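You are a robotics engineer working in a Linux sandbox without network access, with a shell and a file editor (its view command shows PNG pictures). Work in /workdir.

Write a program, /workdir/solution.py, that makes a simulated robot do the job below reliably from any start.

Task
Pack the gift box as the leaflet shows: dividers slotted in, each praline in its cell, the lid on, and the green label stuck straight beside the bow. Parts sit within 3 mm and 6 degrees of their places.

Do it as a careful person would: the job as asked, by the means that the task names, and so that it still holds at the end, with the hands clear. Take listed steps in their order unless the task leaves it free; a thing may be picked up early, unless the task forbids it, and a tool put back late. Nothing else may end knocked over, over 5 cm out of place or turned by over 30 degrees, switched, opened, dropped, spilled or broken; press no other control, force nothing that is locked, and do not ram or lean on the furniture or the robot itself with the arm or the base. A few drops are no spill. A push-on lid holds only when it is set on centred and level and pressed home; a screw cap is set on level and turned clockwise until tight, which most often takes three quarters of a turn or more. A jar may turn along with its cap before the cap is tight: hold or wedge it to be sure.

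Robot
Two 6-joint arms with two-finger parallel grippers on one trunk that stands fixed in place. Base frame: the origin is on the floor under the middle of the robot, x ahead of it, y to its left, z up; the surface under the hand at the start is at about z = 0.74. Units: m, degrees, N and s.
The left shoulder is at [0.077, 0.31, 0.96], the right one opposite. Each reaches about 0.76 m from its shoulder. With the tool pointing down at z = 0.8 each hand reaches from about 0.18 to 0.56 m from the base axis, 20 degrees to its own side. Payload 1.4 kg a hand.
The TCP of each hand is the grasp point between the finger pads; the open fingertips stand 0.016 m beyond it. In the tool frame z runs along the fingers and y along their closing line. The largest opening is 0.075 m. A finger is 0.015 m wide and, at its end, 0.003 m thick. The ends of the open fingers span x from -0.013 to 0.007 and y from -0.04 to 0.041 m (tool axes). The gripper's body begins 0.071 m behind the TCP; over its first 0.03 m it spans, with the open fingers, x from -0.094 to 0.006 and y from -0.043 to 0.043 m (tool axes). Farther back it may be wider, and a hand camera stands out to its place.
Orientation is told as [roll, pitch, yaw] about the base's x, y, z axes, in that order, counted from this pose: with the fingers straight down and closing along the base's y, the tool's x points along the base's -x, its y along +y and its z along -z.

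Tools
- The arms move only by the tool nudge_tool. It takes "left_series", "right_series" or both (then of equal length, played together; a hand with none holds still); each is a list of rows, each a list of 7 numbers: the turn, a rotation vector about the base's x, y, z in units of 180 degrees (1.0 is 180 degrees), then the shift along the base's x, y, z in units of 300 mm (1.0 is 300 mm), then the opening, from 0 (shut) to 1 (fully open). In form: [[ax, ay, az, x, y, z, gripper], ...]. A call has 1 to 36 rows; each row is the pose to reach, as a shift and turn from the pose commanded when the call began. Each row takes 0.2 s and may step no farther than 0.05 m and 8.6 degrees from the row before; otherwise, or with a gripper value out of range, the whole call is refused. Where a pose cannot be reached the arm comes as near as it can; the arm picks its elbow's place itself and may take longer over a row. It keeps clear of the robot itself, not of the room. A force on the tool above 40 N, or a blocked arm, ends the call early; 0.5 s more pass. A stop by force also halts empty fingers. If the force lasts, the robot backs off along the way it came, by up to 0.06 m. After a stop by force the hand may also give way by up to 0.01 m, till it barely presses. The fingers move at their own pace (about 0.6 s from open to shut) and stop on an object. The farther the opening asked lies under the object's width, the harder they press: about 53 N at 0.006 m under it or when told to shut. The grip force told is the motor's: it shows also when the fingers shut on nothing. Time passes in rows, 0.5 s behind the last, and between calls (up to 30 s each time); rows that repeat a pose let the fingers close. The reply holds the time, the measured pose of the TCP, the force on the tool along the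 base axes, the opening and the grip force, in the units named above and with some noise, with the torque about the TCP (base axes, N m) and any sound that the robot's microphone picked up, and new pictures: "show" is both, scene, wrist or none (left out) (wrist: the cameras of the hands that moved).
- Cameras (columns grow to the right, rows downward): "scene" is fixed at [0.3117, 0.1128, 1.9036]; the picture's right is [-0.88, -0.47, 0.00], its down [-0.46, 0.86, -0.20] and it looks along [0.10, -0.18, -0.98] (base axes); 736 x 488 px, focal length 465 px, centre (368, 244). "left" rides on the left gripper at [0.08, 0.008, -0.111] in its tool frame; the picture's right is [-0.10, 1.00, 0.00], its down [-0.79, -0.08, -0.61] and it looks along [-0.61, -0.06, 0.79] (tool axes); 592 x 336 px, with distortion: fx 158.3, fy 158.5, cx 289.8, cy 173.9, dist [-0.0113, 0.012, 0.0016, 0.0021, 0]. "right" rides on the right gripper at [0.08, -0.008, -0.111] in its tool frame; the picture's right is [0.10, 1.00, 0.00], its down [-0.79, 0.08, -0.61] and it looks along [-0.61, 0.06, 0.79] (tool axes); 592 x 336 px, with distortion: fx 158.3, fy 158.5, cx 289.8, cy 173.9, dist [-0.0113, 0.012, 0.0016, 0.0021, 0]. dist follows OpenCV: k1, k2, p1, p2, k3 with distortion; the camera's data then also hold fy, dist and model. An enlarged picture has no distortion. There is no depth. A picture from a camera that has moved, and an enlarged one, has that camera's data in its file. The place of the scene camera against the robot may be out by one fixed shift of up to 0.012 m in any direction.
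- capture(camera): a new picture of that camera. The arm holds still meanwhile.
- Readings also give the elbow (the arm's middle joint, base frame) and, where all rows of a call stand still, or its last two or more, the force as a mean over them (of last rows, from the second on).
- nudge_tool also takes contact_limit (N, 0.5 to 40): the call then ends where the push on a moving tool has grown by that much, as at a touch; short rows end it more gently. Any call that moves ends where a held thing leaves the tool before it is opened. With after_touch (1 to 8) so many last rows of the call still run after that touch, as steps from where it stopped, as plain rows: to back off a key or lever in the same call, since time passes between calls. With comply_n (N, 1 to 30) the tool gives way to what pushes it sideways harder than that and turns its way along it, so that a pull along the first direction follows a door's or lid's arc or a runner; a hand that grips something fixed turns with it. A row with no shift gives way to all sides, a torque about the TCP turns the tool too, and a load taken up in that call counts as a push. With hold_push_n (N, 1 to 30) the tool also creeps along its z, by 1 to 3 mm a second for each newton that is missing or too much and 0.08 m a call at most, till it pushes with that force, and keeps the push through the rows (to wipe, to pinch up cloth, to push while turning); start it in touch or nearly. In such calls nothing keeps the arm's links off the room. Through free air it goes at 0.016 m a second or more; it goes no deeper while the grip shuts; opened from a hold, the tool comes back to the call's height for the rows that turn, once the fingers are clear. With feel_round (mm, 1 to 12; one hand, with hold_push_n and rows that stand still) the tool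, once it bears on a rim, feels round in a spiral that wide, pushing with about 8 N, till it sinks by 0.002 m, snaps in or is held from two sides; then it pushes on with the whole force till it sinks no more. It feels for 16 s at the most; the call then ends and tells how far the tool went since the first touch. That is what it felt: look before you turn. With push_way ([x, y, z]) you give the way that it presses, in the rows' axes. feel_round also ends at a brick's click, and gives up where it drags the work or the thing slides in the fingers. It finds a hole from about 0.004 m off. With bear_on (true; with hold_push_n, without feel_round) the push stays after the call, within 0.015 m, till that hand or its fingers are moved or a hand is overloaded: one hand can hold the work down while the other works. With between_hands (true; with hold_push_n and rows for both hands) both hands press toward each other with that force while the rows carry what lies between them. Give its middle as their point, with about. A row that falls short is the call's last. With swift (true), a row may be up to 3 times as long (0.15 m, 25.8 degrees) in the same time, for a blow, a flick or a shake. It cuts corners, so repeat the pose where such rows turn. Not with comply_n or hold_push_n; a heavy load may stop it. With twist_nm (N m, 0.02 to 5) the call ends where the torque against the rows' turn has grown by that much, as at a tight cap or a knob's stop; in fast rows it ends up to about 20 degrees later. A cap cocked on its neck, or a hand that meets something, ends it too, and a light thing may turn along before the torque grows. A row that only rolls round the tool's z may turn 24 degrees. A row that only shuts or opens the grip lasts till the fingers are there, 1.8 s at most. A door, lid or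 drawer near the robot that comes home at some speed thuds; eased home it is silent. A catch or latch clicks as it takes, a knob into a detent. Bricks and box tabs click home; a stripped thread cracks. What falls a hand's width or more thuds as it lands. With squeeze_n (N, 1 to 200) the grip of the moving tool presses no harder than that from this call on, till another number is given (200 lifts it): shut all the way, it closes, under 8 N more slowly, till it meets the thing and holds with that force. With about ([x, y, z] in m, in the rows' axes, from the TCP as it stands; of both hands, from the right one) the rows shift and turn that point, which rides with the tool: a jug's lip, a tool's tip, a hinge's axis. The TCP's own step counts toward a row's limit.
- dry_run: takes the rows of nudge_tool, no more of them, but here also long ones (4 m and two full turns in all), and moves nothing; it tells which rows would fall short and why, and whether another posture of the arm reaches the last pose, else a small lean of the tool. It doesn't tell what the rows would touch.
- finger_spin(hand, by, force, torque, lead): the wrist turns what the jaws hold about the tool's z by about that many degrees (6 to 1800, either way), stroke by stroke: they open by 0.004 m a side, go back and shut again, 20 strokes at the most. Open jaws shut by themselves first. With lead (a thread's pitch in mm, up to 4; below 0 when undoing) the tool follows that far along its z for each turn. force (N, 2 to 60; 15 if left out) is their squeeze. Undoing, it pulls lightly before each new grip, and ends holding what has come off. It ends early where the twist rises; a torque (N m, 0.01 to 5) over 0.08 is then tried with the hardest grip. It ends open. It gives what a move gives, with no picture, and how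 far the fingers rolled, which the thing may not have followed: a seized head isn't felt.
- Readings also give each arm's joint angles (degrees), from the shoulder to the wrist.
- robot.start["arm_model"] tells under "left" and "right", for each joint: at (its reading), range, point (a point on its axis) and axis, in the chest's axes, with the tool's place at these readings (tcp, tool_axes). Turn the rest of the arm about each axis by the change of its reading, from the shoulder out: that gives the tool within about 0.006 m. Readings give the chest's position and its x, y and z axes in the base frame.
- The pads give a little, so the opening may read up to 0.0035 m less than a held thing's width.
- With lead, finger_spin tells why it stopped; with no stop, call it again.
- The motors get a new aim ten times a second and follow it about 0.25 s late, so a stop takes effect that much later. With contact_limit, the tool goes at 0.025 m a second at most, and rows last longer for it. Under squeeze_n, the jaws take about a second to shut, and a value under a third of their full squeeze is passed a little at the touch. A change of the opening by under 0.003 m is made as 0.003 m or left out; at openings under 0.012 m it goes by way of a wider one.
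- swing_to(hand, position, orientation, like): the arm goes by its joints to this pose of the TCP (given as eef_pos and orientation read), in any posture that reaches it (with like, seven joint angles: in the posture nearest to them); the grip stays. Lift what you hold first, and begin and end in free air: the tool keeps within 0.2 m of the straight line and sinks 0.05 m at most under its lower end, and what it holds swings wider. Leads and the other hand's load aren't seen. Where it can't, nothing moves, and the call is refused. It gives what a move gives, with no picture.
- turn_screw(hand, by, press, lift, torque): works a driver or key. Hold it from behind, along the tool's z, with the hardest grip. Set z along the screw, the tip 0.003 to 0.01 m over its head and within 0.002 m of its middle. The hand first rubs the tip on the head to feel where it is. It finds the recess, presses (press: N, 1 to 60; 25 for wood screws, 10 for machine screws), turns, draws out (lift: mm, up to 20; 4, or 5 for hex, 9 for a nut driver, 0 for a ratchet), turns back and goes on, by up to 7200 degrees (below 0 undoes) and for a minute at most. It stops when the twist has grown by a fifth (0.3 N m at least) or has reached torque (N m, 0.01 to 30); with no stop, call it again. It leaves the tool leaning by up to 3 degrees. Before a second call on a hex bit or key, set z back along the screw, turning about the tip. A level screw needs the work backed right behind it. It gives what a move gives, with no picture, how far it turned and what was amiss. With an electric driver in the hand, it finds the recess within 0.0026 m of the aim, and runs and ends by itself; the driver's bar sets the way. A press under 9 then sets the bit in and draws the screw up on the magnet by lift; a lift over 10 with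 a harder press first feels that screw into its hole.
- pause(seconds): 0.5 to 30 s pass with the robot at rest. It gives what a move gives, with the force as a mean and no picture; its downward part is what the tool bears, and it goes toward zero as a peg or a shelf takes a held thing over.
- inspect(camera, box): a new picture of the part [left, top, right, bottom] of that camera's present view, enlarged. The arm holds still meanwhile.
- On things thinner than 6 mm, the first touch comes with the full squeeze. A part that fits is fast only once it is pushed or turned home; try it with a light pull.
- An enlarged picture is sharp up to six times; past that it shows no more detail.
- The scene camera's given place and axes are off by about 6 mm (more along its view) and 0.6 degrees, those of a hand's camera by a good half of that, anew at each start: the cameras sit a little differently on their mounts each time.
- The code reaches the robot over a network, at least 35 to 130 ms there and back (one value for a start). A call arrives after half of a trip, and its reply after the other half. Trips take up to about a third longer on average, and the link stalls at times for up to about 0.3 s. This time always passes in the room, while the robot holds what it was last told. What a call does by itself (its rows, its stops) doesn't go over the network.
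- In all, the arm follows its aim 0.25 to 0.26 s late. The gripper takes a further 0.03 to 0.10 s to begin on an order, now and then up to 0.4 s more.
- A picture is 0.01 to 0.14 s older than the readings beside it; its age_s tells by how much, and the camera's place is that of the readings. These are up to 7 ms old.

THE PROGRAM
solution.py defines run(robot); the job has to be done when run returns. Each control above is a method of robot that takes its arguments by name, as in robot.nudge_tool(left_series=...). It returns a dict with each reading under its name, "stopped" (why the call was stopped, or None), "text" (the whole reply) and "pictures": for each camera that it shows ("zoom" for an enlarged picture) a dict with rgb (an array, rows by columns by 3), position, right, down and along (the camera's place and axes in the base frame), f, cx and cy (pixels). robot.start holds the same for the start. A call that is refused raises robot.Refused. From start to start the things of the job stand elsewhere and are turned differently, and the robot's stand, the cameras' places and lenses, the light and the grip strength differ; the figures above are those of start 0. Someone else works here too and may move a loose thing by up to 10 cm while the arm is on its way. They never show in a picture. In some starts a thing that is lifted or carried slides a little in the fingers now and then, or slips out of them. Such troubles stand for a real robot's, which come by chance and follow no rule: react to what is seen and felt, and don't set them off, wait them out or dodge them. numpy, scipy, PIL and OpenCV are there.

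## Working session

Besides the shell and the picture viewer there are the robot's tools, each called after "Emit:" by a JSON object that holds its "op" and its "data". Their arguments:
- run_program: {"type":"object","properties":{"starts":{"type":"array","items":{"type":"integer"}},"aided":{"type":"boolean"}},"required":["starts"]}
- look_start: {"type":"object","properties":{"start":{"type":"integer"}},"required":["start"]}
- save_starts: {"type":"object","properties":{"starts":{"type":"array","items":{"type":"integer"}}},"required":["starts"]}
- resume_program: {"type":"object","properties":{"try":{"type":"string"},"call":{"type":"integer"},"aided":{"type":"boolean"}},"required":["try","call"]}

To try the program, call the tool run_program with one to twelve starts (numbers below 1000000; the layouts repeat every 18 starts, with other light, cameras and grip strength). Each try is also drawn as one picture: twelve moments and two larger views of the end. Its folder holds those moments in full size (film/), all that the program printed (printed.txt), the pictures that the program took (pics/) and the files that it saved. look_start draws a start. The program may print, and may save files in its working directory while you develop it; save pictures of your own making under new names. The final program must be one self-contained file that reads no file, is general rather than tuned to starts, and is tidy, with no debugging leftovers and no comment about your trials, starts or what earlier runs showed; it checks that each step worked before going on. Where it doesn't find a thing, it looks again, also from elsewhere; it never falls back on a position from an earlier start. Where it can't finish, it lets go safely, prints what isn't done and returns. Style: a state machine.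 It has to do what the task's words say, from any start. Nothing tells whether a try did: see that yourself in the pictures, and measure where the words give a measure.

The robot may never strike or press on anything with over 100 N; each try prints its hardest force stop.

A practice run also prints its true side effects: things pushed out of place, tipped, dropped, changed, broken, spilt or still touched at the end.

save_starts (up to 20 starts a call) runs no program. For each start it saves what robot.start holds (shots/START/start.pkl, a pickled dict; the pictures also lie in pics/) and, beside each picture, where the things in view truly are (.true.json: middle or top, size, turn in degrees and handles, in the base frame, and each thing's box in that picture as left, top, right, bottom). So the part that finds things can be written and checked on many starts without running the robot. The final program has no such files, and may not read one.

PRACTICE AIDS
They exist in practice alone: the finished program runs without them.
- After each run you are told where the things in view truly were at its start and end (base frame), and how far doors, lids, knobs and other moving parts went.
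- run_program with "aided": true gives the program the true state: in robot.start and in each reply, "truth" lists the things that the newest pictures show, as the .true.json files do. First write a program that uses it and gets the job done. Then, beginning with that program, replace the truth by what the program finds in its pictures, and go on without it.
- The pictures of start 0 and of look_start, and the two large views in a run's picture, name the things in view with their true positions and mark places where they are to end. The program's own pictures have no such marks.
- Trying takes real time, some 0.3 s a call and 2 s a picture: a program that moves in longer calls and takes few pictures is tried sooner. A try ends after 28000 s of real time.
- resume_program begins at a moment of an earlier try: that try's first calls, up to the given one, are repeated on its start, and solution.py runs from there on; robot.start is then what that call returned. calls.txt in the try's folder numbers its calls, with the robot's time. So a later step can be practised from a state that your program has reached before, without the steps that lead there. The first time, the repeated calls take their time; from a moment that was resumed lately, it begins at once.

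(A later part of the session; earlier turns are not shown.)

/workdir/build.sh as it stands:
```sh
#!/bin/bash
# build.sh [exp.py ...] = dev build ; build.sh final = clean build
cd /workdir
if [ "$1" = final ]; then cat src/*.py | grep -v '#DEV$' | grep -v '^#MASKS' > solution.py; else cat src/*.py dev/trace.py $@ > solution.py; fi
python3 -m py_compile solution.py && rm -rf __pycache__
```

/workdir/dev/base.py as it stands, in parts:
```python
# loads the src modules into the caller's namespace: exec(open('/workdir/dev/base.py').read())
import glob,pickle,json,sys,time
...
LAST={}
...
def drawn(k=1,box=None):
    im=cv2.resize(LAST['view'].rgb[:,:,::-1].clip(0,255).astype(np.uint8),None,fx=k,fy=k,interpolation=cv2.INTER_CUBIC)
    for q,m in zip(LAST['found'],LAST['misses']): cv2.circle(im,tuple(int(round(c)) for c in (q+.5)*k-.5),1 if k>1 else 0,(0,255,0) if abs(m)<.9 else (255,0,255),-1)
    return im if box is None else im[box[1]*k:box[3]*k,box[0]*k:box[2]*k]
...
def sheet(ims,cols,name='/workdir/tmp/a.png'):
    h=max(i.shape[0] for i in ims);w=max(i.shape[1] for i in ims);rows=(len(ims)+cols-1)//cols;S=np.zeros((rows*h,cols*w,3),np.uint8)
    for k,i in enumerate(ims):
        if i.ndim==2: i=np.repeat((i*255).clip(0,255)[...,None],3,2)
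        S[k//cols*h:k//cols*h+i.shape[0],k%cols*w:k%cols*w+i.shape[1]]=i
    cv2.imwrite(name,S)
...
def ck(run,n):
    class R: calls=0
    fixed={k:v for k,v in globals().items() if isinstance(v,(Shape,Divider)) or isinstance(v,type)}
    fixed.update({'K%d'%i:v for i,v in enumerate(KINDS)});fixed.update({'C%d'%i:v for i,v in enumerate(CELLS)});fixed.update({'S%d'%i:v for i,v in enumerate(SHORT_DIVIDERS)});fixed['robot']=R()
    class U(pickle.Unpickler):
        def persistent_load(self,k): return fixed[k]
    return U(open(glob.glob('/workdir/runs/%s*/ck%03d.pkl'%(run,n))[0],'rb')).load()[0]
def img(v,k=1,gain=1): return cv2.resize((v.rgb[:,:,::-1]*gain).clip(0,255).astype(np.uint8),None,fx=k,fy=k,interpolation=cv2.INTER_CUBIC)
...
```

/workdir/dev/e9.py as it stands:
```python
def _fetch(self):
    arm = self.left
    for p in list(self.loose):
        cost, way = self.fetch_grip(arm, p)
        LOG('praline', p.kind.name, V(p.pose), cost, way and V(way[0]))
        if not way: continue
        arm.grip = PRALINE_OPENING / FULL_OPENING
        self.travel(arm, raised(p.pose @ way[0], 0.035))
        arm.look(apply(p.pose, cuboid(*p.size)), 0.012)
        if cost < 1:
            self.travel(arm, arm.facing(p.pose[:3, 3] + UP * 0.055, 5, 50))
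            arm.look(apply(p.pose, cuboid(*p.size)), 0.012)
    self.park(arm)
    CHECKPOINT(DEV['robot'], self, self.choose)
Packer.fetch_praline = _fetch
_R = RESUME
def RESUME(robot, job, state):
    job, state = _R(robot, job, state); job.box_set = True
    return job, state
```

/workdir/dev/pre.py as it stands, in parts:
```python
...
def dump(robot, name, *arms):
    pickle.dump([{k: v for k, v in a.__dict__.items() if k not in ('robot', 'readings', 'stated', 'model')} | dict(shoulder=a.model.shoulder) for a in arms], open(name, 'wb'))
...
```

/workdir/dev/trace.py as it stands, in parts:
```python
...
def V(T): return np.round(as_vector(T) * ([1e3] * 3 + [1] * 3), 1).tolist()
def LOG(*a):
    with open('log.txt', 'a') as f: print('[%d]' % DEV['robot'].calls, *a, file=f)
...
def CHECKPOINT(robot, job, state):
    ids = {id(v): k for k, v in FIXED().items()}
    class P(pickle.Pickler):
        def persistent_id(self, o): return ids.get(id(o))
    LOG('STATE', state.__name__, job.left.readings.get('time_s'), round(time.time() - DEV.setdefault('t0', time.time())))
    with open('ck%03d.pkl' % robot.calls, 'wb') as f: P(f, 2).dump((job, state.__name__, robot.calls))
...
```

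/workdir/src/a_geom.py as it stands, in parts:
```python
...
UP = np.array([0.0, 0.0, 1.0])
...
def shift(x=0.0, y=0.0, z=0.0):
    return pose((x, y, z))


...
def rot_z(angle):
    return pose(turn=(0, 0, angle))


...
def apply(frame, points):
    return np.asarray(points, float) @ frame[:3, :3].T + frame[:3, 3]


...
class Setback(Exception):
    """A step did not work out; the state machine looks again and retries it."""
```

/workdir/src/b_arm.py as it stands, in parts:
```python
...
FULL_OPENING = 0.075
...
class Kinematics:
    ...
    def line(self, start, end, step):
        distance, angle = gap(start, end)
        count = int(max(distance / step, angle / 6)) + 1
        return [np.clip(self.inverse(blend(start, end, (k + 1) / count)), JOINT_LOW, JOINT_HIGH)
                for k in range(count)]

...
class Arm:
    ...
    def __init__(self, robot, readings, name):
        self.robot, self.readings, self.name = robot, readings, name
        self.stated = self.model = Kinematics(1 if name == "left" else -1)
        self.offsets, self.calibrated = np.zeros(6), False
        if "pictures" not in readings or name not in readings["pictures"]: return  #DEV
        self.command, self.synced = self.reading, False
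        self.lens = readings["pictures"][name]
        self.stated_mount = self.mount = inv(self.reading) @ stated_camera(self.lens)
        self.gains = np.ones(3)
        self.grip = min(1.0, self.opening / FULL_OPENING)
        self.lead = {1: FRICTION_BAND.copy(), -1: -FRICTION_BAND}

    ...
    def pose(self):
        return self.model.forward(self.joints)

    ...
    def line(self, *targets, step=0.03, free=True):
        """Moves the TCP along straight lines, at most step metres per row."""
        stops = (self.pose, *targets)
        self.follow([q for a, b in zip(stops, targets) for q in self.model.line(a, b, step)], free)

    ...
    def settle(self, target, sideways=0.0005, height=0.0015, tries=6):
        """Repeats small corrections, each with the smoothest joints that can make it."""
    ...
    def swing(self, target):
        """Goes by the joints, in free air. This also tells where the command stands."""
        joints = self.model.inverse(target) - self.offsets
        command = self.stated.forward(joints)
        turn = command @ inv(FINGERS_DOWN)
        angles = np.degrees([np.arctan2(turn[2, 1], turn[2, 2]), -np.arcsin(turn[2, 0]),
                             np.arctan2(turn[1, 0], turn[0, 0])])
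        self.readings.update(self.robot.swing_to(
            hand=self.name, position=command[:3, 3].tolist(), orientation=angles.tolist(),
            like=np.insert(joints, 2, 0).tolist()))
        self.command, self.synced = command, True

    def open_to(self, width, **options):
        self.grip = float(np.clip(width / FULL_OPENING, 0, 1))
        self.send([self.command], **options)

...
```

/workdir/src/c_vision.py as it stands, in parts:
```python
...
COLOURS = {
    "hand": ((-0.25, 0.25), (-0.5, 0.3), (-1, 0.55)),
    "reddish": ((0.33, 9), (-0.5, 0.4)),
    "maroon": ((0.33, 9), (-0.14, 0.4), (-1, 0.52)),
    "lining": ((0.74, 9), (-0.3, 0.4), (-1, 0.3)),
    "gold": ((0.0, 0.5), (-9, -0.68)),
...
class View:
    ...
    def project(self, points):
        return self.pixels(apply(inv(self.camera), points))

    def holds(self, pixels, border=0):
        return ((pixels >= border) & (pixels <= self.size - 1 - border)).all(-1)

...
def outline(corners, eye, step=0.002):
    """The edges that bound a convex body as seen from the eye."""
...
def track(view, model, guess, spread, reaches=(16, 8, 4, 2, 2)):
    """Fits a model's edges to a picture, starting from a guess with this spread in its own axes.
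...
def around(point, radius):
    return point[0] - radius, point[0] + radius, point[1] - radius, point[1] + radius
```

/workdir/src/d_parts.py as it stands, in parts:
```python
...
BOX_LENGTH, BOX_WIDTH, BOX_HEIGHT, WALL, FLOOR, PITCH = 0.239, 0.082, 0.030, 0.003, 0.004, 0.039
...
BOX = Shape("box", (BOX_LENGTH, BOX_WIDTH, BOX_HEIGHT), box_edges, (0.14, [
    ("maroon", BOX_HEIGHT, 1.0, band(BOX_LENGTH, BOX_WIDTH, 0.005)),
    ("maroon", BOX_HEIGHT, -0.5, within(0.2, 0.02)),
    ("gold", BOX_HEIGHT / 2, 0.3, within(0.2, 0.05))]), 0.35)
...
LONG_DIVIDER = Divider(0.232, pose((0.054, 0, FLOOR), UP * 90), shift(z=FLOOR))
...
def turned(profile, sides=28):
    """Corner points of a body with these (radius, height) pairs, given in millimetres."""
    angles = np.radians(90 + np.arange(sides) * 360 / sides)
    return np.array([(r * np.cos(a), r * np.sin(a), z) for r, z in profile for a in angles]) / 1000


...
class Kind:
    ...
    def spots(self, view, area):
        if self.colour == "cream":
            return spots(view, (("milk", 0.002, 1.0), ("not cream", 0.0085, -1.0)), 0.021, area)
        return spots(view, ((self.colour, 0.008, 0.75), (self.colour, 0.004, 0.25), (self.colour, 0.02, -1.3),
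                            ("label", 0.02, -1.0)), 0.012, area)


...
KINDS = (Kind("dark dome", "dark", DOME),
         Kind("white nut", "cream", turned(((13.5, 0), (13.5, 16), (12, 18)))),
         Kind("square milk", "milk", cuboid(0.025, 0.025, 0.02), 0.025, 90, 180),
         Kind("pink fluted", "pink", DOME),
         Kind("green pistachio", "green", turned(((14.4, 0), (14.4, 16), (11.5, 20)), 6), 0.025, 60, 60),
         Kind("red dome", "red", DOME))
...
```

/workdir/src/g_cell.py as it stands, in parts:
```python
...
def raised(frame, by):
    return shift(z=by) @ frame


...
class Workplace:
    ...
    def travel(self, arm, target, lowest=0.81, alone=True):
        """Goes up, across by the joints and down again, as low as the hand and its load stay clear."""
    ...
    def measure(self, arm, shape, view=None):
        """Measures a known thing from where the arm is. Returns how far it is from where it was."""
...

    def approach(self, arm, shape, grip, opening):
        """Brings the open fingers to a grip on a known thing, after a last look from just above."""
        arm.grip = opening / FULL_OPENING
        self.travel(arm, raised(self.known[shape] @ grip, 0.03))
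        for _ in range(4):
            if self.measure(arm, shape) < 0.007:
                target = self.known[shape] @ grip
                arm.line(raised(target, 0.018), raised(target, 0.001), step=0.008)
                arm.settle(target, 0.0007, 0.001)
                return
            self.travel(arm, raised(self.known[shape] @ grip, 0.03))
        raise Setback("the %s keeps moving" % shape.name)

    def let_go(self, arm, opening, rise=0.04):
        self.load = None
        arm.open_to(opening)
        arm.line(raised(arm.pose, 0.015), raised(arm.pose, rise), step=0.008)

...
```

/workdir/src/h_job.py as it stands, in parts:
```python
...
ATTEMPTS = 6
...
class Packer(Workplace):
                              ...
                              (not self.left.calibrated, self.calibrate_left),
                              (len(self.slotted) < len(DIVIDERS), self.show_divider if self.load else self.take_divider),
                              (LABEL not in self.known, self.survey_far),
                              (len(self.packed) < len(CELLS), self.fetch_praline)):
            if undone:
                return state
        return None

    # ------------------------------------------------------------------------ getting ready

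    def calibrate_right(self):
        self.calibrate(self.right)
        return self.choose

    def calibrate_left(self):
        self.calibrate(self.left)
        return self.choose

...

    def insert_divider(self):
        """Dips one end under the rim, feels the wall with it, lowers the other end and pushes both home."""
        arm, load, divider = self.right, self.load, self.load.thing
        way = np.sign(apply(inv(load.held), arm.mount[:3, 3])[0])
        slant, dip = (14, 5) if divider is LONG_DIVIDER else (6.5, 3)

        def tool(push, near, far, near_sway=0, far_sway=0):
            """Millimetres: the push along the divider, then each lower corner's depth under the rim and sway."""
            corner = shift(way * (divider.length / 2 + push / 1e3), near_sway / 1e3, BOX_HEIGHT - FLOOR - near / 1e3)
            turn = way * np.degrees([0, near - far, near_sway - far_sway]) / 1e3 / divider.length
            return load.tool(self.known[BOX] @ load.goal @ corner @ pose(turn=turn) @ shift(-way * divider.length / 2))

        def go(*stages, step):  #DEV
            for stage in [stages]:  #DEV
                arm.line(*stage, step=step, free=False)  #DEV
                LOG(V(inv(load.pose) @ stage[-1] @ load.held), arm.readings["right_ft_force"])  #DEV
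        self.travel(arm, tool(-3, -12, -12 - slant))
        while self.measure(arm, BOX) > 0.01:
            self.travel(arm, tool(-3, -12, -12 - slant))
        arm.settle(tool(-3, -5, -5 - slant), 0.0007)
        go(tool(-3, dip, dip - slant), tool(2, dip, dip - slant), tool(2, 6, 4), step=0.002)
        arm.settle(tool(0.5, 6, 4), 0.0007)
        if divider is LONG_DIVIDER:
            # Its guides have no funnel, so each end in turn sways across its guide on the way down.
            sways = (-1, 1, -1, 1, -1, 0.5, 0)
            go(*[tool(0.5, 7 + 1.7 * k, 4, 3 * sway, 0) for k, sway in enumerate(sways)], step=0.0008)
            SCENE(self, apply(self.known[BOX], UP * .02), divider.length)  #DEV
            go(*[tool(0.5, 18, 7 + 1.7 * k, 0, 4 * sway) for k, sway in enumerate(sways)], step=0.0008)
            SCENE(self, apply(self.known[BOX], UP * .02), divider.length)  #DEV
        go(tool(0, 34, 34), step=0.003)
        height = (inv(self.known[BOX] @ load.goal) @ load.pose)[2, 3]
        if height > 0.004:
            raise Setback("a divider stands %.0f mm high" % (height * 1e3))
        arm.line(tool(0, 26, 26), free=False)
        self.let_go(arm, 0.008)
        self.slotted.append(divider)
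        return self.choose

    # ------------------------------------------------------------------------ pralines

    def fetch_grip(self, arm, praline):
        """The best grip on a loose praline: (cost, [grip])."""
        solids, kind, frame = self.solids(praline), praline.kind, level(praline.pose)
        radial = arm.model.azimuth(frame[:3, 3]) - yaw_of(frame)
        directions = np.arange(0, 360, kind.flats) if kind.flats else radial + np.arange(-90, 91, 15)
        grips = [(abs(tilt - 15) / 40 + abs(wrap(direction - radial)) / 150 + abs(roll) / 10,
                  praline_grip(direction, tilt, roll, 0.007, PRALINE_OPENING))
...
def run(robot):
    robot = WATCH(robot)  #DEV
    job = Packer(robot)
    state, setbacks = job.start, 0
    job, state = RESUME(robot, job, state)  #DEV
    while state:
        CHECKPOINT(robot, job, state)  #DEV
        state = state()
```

View /workdir/tmp/a.png

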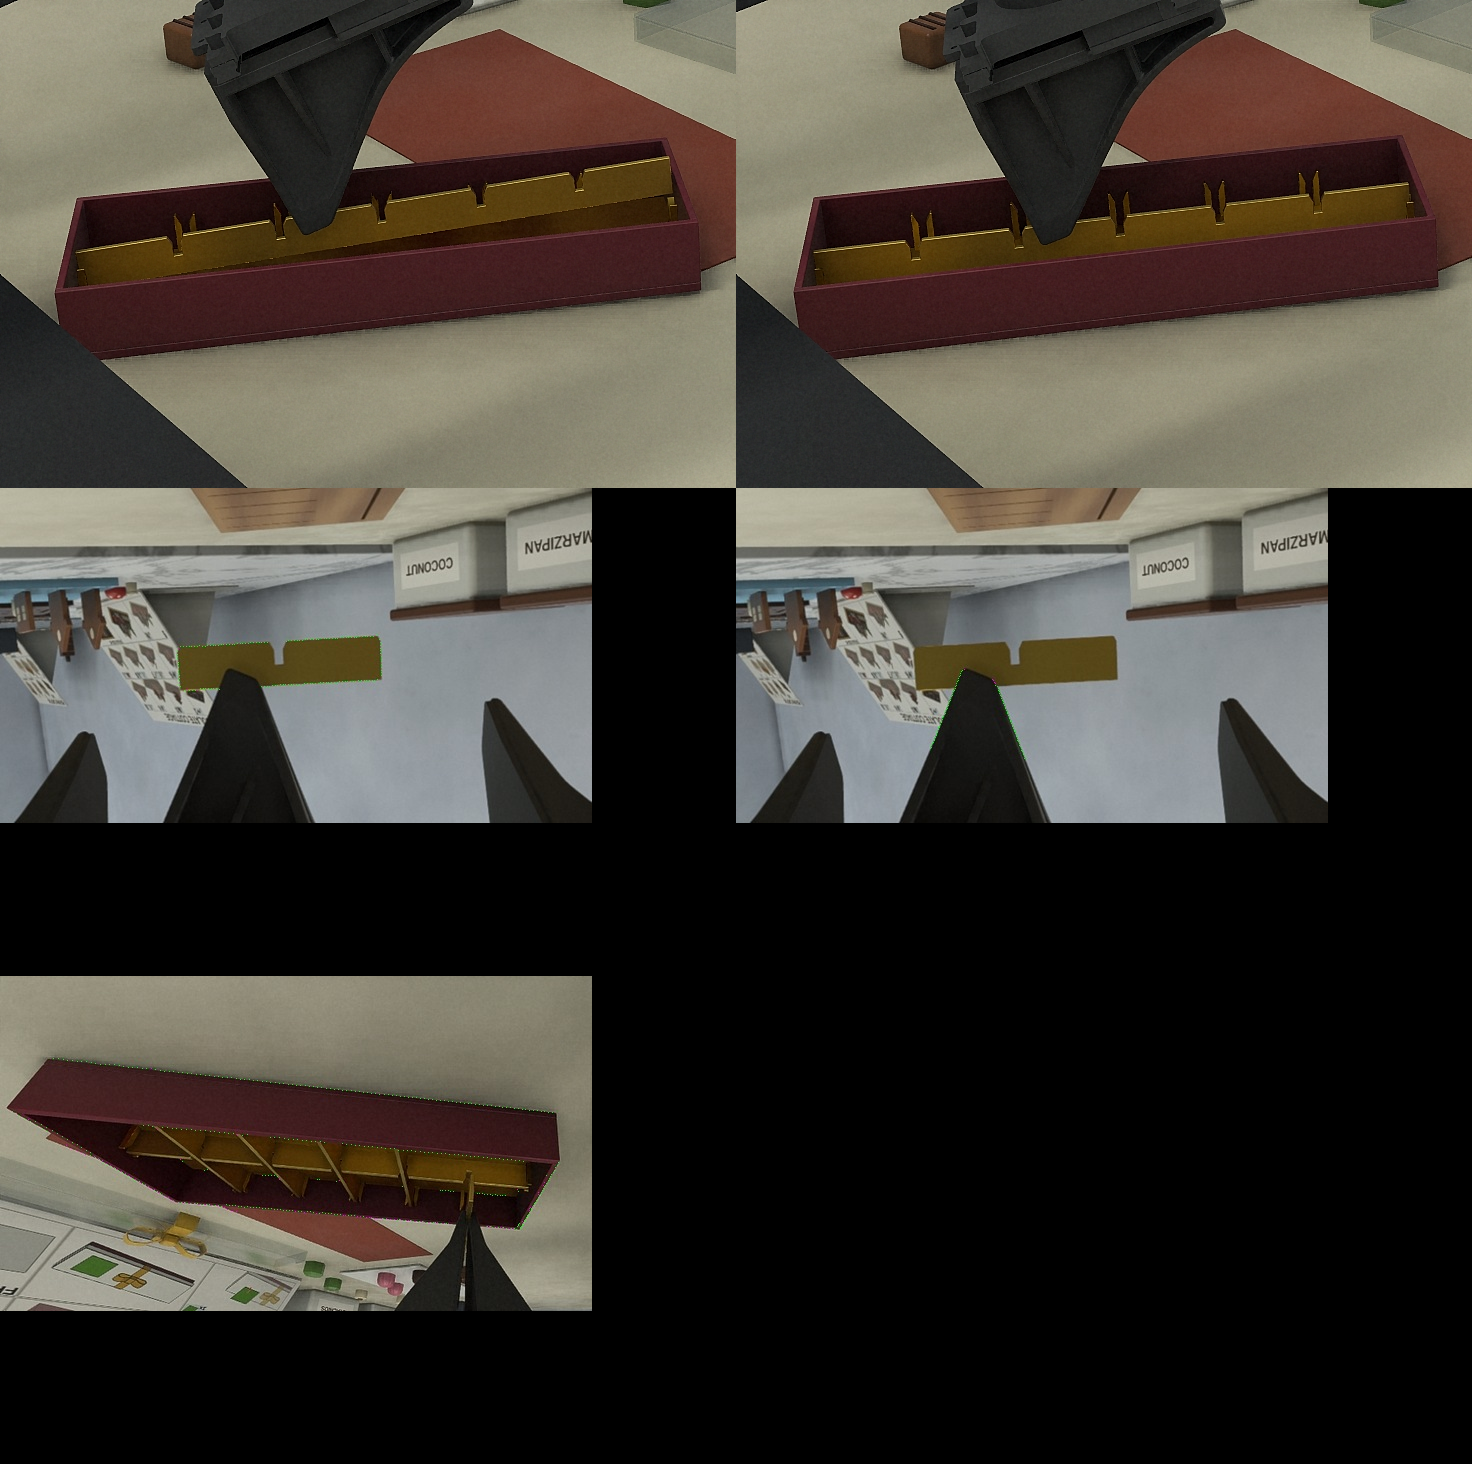

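```bash
cd /workdir; cat > tmp/ed.py <<'E'
def sub(path, old, new, count=1):
    path='/workdir/'+path; s=open(path).read(); assert old in s, (path, old); open(path,'w').write(s.replace(old,new,count))
def between(path, start, end, new):
    path='/workdir/'+path; s=open(path).read(); i=s.index(start); j=s.index(end,i) if end else len(s); open(path,'w').write(s[:i]+new+s[j:])
E
python3 - <<'E'
exec(open('/workdir/tmp/ed.py').read())
p='src/h_job.py'
between(p,'    def insert_divider(self):','    # ------------------------------------------------------------------------ pralines','''    def insert_divider(self):
        """Dips one end under the rim, feels the wall with it and sways the divider down into its guides."""
        arm, load, divider = self.right, self.load, self.load.thing
        way = np.sign(apply(inv(load.held), arm.mount[:3, 3])[0])
        # The long divider's guides have no funnels, so its ends find them one after the other.
        slant, dip, sway, rounds = (14, 5, 3.5, np.eye(2)) if divider is LONG_DIVIDER else (6.5, 3, 2, np.ones((1, 2)))

        def tool(push, depths, sways=(0, 0)):
            """Millimetres: the push along the divider, the depths of its ends under the rim, and their sways."""
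            corner = shift(way * (divider.length / 2 + push / 1e3), sways[0] / 1e3, BOX_HEIGHT - FLOOR - depths[0] / 1e3)
            turn = way * np.degrees([0, depths[0] - depths[1], sways[0] - sways[1]]) / 1e3 / divider.length
            return load.tool(self.known[BOX] @ load.goal @ corner @ pose(turn=turn) @ shift(-way * divider.length / 2))
        self.hover(arm, BOX, lambda: tool(-3, (-12, -12 - slant)))
        arm.settle(tool(-3, (-5, -5 - slant)), 0.0008)
        depths = np.array([6.0, 4.0])
        arm.line(tool(-3, (dip, dip - slant)), tool(2, (dip, dip - slant)), tool(2, depths), step=0.002, free=False)
        arm.settle(tool(0.5, depths), 0.001, tries=3)
        for ends in rounds:
            arm.line(*[tool(0.5, depths + ends * 1.8 * k, ends * sway * side)
                       for k, side in enumerate((-1, 1, -1, 1, -1, 0.5, 0), 1)], step=0.0008, free=False)
            depths = depths + ends * 12.6
        for depth, allowed in ((22, 0.008), (30, 0.004)):
            arm.line(tool(0, (depth, depth)), step=0.003, free=False)
            height = (inv(self.known[BOX] @ load.goal) @ load.pose)[2, 3]
            LOG("height", V(inv(self.known[BOX] @ load.goal) @ load.pose), arm.readings["right_ft_force"])  #DEV
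            if height > allowed:
                raise Setback("a divider stands %.0f mm high" % (height * 1e3))
        self.let_go(arm, 0.008)
        self.slotted.append(divider)
        return self.choose

''')
sub(p,'''    # ------------------------------------------------------------------------ getting ready
''','''    def recover(self):
        """Lifts the hands off the work after a setback. A hand keeps what it still holds."""
        for arm in (self.right, self.left):
            if arm.name not in self.parked:
                if not (self.load and self.load.arm is arm and arm.opening > 0.0005):
                    self.load = None if self.load and self.load.arm is arm else self.load
                    arm.open_to(arm.opening + 0.006)
                arm.line(raised(arm.pose, np.clip(0.83 - arm.pose[2, 3], 0.005, 0.05)), step=0.006, free=False)
        return self.choose

    # ------------------------------------------------------------------------ getting ready
''')
between(p,'    while state:\n',None,'''    while state:
        CHECKPOINT(robot, job, state)  #DEV
        try:
            state = state()
        except (Setback, robot.Refused) as trouble:
            LOG("SETBACK", trouble)  #DEV
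            setbacks += 1
            state = job.recover if setbacks < ATTEMPTS else None
''')
p='src/g_cell.py'
between(p,'    def approach(self','    def let_go','''    def hover(self, arm, shape, target):
        """Goes to target(), a pose that depends on where a thing is, until a look shows the thing there."""
        for _ in range(5):
            self.travel(arm, target())
            if self.measure(arm, shape) < 0.008:
                return
        raise Setback("the %s keeps moving" % shape.name)

    def approach(self, arm, shape, grip, opening):
        """Brings the open fingers to a grip on a known thing, after a last look from just above."""
        arm.grip = opening / FULL_OPENING
        self.hover(arm, shape, lambda: raised(self.known[shape] @ grip, 0.03))
        target = self.known[shape] @ grip
        arm.line(raised(target, 0.018), raised(target, 0.001), step=0.008)
        arm.settle(target, 0.001, 0.0012, 4)

''')
p='src/b_arm.py'
sub(p,'self.command, self.synced = self.reading, False\n        self.lens','self.command = self.reading\n        self.lens')
sub(p,'self.command, self.synced = self.reading, False','self.command = self.reading')
sub(p,'self.command, self.synced = command, True','self.command = command')
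E
echo "/workdir/runs/020_start8/ck199.pkl" > dev/resume.txt; ./build.sh dev/e9.py
```

```text
(no output)
```

Emit:
{"op": "resume_program", "data": {"try": "020_start8", "call": 199}}

```text
start 8: the program ran to its end; ended at 694 s after 94 calls; force stops 0; side effects: none; picture: runs/021_start8/film.png
truly, at the start (base frame, m): praline box middle [0.39, -0.141, 0.756], turned 58.0 degrees; long divider middle [0.587, -0.408, 0.752], turned -60.0 degrees; short divider middle [0.464, -0.364, 0.752], turned 30.0 degrees; short divider middle [0.49, -0.407, 0.752], turned 30.0 degrees; short divider middle [0.515, -0.45, 0.752], turned 30.0 degrees; short divider middle [0.54, -0.493, 0.752], turned 30.0 degrees; short divider middle [0.566, -0.536, 0.752], turned 30.0 degrees; dark dome praline middle [0.488, 0.151, 0.756], turned -90.0 degrees; dark dome praline middle [0.478, 0.096, 0.756], turned -87.0 degrees; white nut praline middle [0.666, 0.287, 0.749], turned 34.0 degrees; white nut praline middle [0.72, 0.213, 0.749], turned 92.0 degrees; square milk praline middle [0.466, 0.283, 0.755], turned -40.0 degrees; square milk praline middle [0.41, 0.111, 0.75], turned -170.0 degrees; pink fluted praline middle [0.577, 0.156, 0.756], turned 22.0 degrees; pink fluted praline middle [0.545, 0.094, 0.756], turned -90.0 degrees; green pistachio praline middle [0.692, 0.114, 0.75], turned 154.0 degrees
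truly, at the end (base frame, m): praline box middle [0.359, -0.163, 0.756], turned -31.0 degrees; long divider middle [0.359, -0.162, 0.753], turned -31.0 degrees; short divider middle [0.427, -0.202, 0.753], turned 60.0 degrees; short divider middle [0.393, -0.182, 0.753], turned 59.0 degrees; short divider middle [0.36, -0.162, 0.753], turned 59.0 degrees; short divider middle [0.326, -0.142, 0.753], turned 59.0 degrees; short divider middle [0.292, -0.122, 0.752], turned 59.0 degrees; dark dome praline middle [0.488, 0.151, 0.756], turned -90.0 degrees; dark dome praline middle [0.469, 0.093, 0.756], turned -71.0 degrees; white nut praline middle [0.666, 0.287, 0.749], turned 34.0 degrees; white nut praline middle [0.72, 0.213, 0.749], turned 92.0 degrees; square milk praline middle [0.466, 0.283, 0.755], turned -40.0 degrees; square milk praline middle [0.41, 0.111, 0.75], turned -170.0 degrees; pink fluted praline middle [0.577, 0.156, 0.756], turned 22.0 degrees; pink fluted praline middle [0.545, 0.094, 0.756], turned -90.0 degrees; green pistachio praline middle [0.692, 0.114, 0.75], turned 154.0 degrees
```

```bash
cd /workdir/runs/021_start8; cat log.txt; cd /workdir; cat > tmp/x.py <<'E'
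exec(open('/workdir/dev/base.py').read())
ks=sorted(int(f[-7:-4]) for f in glob.glob('runs/021_start8/v*.pkl'))
print(ks)
ims=[]
for k in ks[-20:]:
    v=load('021',k); im=img(v)[:,128:464].copy(); cv2.putText(im,str(k),(5,20),0,.6,(0,255,255),2); ims.append(cv2.resize(im,None,fx=.8,fy=.8,interpolation=cv2.INTER_AREA))
sheet(ims,5)
E
python3 tmp/x.py
```

```text
[199] STATE show_divider 468.6 0
[202] shown 0.00 0.75 [-2.7, 0.0, -0.3, -0.0, -0.8, -0.0] [3.0, 0.0, -0.8, 0.0, -0.8, 0.0]
[202] SETBACK the divider is not seen clearly in the fingers
[202] STATE recover 479.4 12
[206] STATE choose 484.5 16
[206] STATE take_divider 484.5 16
[206] divider 0.93
[209] measure rack 0.99 [539.1, -431.4, 737.3, 0.6, 0.4, 30.2]
[212] pinch 0.0012
[213] STATE show_divider 502.6 35
[216] shown 0.83 0.81 [3.0, 0.4, -3.6, 0.3, -0.8, 0.5] [3.5, -2.4, 0.1, 0.0, -1.9, -0.0]
[216] STATE insert_divider 514.0 52
[219] measure box 0.58 [354.0, -161.2, 740.7, 0.6, -0.5, 148.6]
[230] height [0.3, 0.3, 2.9, 0.2, 0.1, 0.2] [1.2, 0.1, 1.5]
[231] height [1.0, -0.2, 1.6, 0.2, -0.2, -0.2] [-3.5, -2.9, 13.1]
[233] STATE choose 552.4 117
[233] STATE survey_far 552.4 118
[236] recognise label 0.87 0.97 [545.9, 418.6, 817.9, 0.5, 0.6, -8.1]
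[244] [('p', [577.3, 153.9]), ('p', [544.0, 93.4]), ('g', [621.1, 24.5]), ('r', [546.3, 207.1]), ('r', [531.6, 259.6]), ('s', [473.5, 282.8]), ('s', [409.7, 111.2]), ('d', [476.8, 95.8]), ('w', [667.4, 283.1]), ('d', [487.9, 150.8]), ('w', [719.0, 207.8]), ('g', [683.0, 112.9])]
[244] STATE choose 585.8 161
[244] STATE _fetch 585.8 161
[244] praline pink fluted [577.3, 153.9, 740.0, 0.0, 0.0, 0.0] 0.05925215560039022 [-3.0, 0.9, 24.0, 23.4, 163.5, -3.1]
[248] praline pink fluted [544.0, 93.4, 740.0, 0.0, 0.0, 0.0] 0.006333368526924382 [-2.8, 1.3, 24.0, 34.1, 161.7, -4.5]
[252] praline green pistachio [621.1, 24.5, 740.0, 0.0, 0.0, 0.0] 0.8333972204096274 [-7.7, 0.0, 23.1, 0.0, 140.0, 0.0]
[256] praline red dome [546.3, 207.1, 740.0, 0.0, 0.0, 0.0] 0.0 [-3.0, 0.6, 24.0, 16.3, 164.3, -2.1]
[260] praline red dome [531.6, 259.6, 740.0, 0.0, 0.0, 0.0] 0.0 [-3.1, 0.3, 24.0, 7.6, 164.8, -1.0]
[264] praline square milk [473.5, 282.8, 740.0, 0.0, 0.0, 0.0] 0.018520333534250238 [-3.1, 0.0, 24.0, 0.0, 165.0, 0.0]
[268] praline square milk [409.7, 111.2, 740.0, 0.0, 0.0, 0.0] 0.1958280177733508 [-3.1, 0.0, 24.0, 0.0, 165.0, 0.0]
[272] praline dark dome [476.8, 95.8, 740.0, 0.0, 0.0, 0.0] 0.0 [-2.8, 1.4, 24.0, 38.5, 160.8, -5.1]
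[276] praline white nut [667.4, 283.1, 740.0, 0.0, 0.0, 0.0] 0.4622639770112028 [-6.0, 0.2, 23.9, 2.4, 150.0, -0.7]
[280] praline dark dome [487.9, 150.8, 740.0, 0.0, 0.0, 0.0] 0.0 [-2.9, 1.1, 24.0, 28.6, 162.7, -3.8]
[284] praline white nut [719.0, 207.8, 740.0, 0.0, 0.0, 0.0] 0.8208043767859896 [-8.4, 1.2, 22.6, 9.8, 134.7, -4.0]
[288] praline green pistachio [683.0, 112.9, 740.0, 0.0, 0.0, 0.0] 0.8848150338077123 [-8.5, 0.0, 22.6, 0.0, 135.0, 0.0]
[293] STATE choose 693.9 257
[202, 209, 216, 219, 236, 238, 240, 242, 244, 246, 248, 250, 252, 254, 256, 258, 260, 262, 264, 266, 268, 270, 272, 274, 276, 278, 280, 282, 284, 286, 288, 290, 292]
```

View /workdir/tmp/a.png

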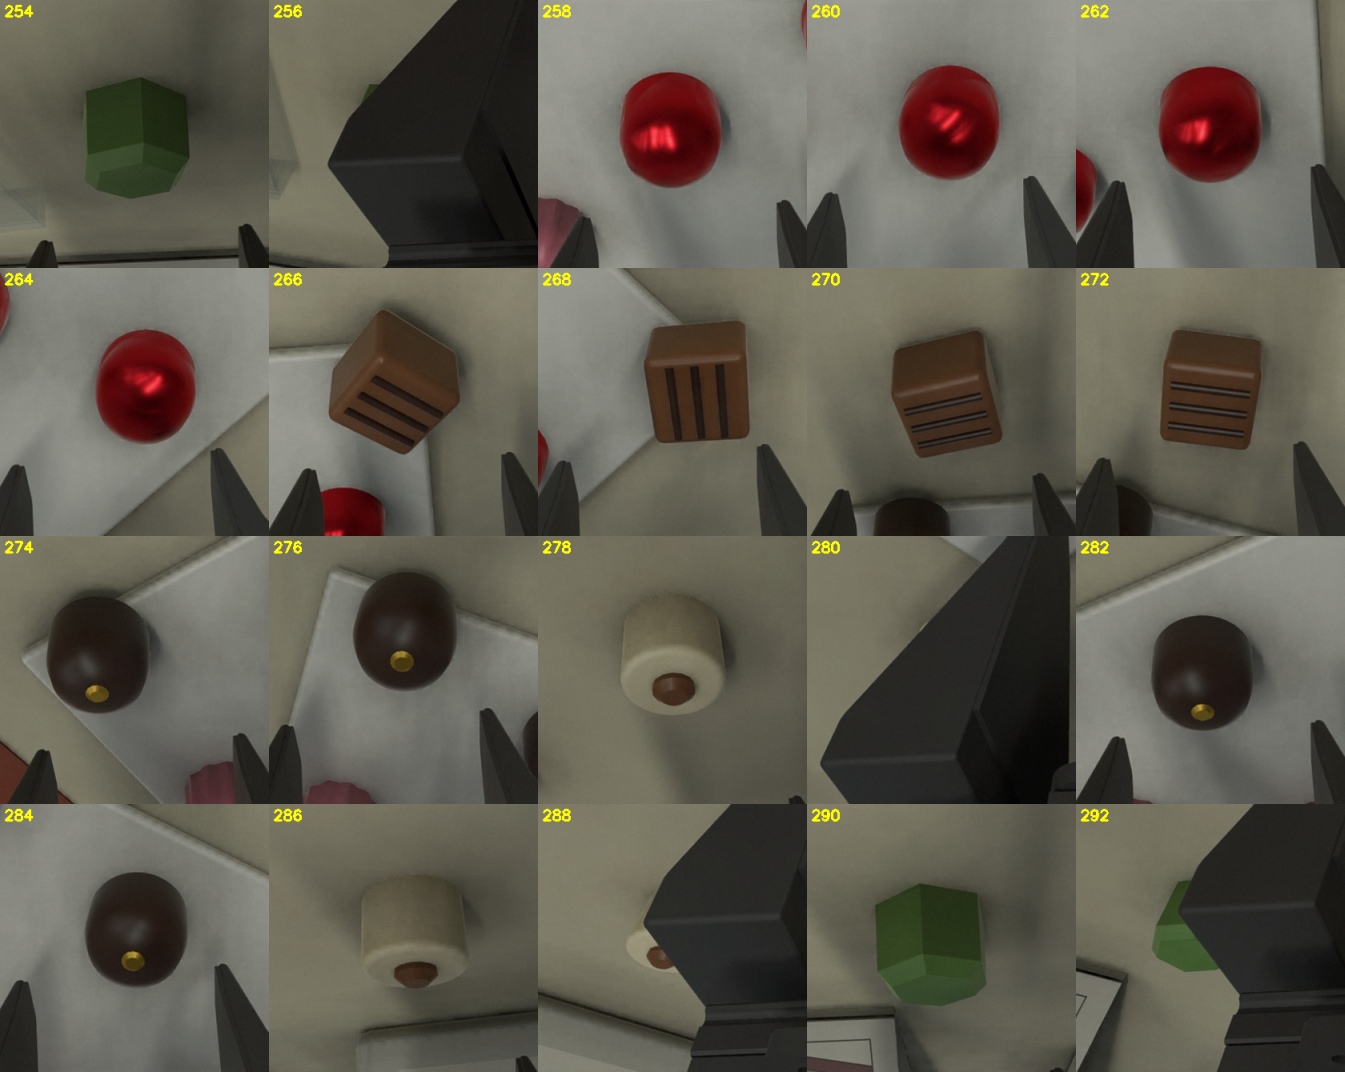

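```bash
cd /workdir; sed -n '194,206p' runs/021_start8/calls.txt; echo; sed -n '194,203p' runs/020_start8/calls.txt; cat > tmp/x.py <<'E'
exec(open('/workdir/dev/base.py').read())
for r,n in (('020',199),('021',199),('021',202),('021',206)):
    j=ck(r,n); print(r,n,j.right.opening,j.right.readings['right_finger_force'],j.right.grip,V(j.right.pose))
sheet([img(load('021',202)),img(load('021',209))],2)
E
python3 tmp/x.py
```

```text
194 460.7 s nudge_tool
195 462.1 s nudge_tool
196 463.5 s nudge_tool
197 464.9 s nudge_tool
198 465.9 s nudge_tool
199 468.1 s nudge_tool
200 473.8 s nudge_tool
201 479.4 s nudge_tool
202 479.5 s inspect
203 481.0 s nudge_tool
204 482.4 s nudge_tool
205 483.1 s nudge_tool
206 484.5 s nudge_tool

194 461.3 s nudge_tool
195 462.7 s nudge_tool
196 464.1 s nudge_tool
197 465.4 s nudge_tool
198 466.4 s nudge_tool
199 468.6 s nudge_tool
200 474.2 s nudge_tool
201 479.9 s nudge_tool
202 480.0 s inspect
203 485.8 s nudge_tool
020 199 0.001 51.0 0.0 [545.5, -544.4, 774.9, -40.3, 150.9, 10.1]
021 199 0.001 51.0 0.0 [545.5, -544.4, 774.9, -40.3, 150.9, 10.1]
021 202 0.0 38.7 0.0 [335.9, -170.4, 877.1, -42.8, 149.0, 9.5]
021 206 0.006 0.1 0.08 [337.7, -169.5, 883.0, -42.6, 148.6, 9.5]
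```

View /workdir/tmp/a.png

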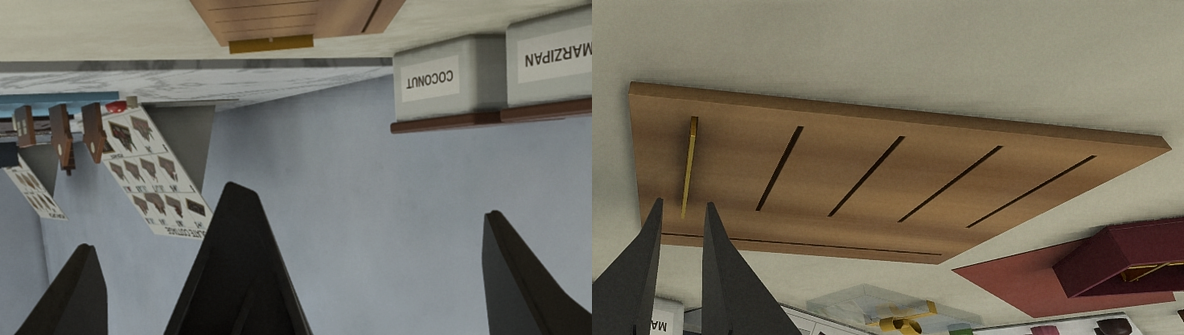

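```bash
cd /workdir; cat > dev/p1.py <<'E'
exec(open('/workdir/dev/base.py').read())
COLOURS['any']=((-9,9),(-9,9))
job=ck('021',244)
sets={'pink':[246,248,250,252],'green':[254,290],'red':[258,260,262,264],'milk':[266,268,270,272],'dark':[274,276,282,284],'cream':[278,286]}
kinds={k.colour:k for k in KINDS}
out={};ims=[]
for c,ks in sets.items():
    kind=kinds[c]
    for k in ks:
        v=load('021',k)
        p=min(job.loose,key=lambda p:norm(v.project(p.pose[:3,3]+UP*.01)-v.size/2)+1e4*(p.kind is not kind))
        sp=kind.spots(v,around(p.pose[:3,3],.04))
        g=pose(sp[0][1]) if sp else p.pose
        best=None
        model=kind.edges if c!='cream' else (lambda eye:[(outline(kind.body,eye,.001),'any','any'),(outline(turned(((5.5,18),(5.5,19),(4,21.5),(1.5,22.5))),eye,.0005),'milk','not milk')])
        for yaw in (np.arange(0,kind.flats,15) if kind.flats else [0]):
            f=track(v,model,raised(g,.002)@rot_z(yaw),(.005,.005,.004,1,1,15),(16,8,4,3,2))
            if best is None or f.share>best[0].share: best=f,dict(LAST)
        f,l=best; LAST.update(l); out[k]=(c,f.pose,l['found'],l['misses'])
        print(c,k,len(sp),V(g)[:2],'%.2f'%f.share,V(f.pose))
        im=drawn(1)[:,128:464]; ims.append(cv2.resize(im,None,fx=.8,fy=.8,interpolation=cv2.INTER_AREA))
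pickle.dump(out,open('tmp/pf.pkl','wb'))
sheet(ims,5)
E
python3 dev/p1.py
```

```text
pink 246 1 [572.4, 153.8] 0.45 [573.2, 153.5, 744.6, -0.1, 0.1, -4.1]
pink 248 0 [577.3, 153.9] 0.26 [579.8, 151.8, 743.0, 0.1, 0.0, 1.3]
pink 250 1 [540.8, 93.5] 0.48 [541.4, 92.8, 744.4, 0.0, 0.1, -5.8]
pink 252 1 [543.0, 91.2] 0.44 [543.7, 90.6, 744.7, 0.2, 0.0, 0.7]
green 254 1 [616.0, 24.0] 0.63 [622.7, 23.5, 739.3, 0.8, -0.1, 16.7]
green 290 1 [676.4, 109.6] 0.25 [677.7, 110.9, 741.5, 0.4, -0.1, 23.9]
red 258 1 [539.8, 206.8] 0.45 [543.1, 206.1, 742.0, 0.0, 0.2, 3.8]
red 260 1 [540.9, 205.1] 0.61 [542.1, 205.7, 742.5, -0.1, 0.0, 1.7]
red 262 1 [524.9, 259.3] 0.54 [528.0, 258.5, 742.0, -0.0, 0.1, 3.0]
red 264 1 [525.2, 256.9] 0.63 [525.7, 257.0, 743.0, -0.1, -0.1, 1.2]
milk 266 1 [465.1, 281.5] 0.72 [470.1, 279.7, 736.6, 0.1, 0.5, 48.2]
milk 268 1 [463.5, 280.2] 0.57 [464.1, 282.8, 739.3, 0.6, 0.1, 48.8]
milk 270 1 [402.3, 112.8] 0.31 [402.9, 113.0, 742.4, 0.5, 0.3, 9.6]
milk 272 1 [403.6, 109.4] 0.48 [406.1, 110.7, 737.0, 0.2, -0.0, 9.5]
dark 274 1 [462.4, 95.1] 0.61 [464.7, 92.5, 744.7, 0.0, -0.1, -2.9]
dark 276 1 [462.9, 92.1] 0.59 [464.3, 92.3, 744.7, 0.2, 0.2, -3.6]
dark 282 1 [482.2, 150.3] 0.65 [484.3, 149.6, 744.8, -0.1, -0.0, -1.0]
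dark 284 1 [481.9, 148.7] 0.59 [483.7, 149.6, 744.6, -0.1, 0.1, -1.7]
cream 278 1 [658.5, 283.3] 0.66 [665.0, 282.2, 737.0, 0.2, 0.3, 4.7]
cream 286 1 [706.7, 211.5] 0.21 [707.7, 211.6, 741.0, 0.1, -0.2, 0.3]
```

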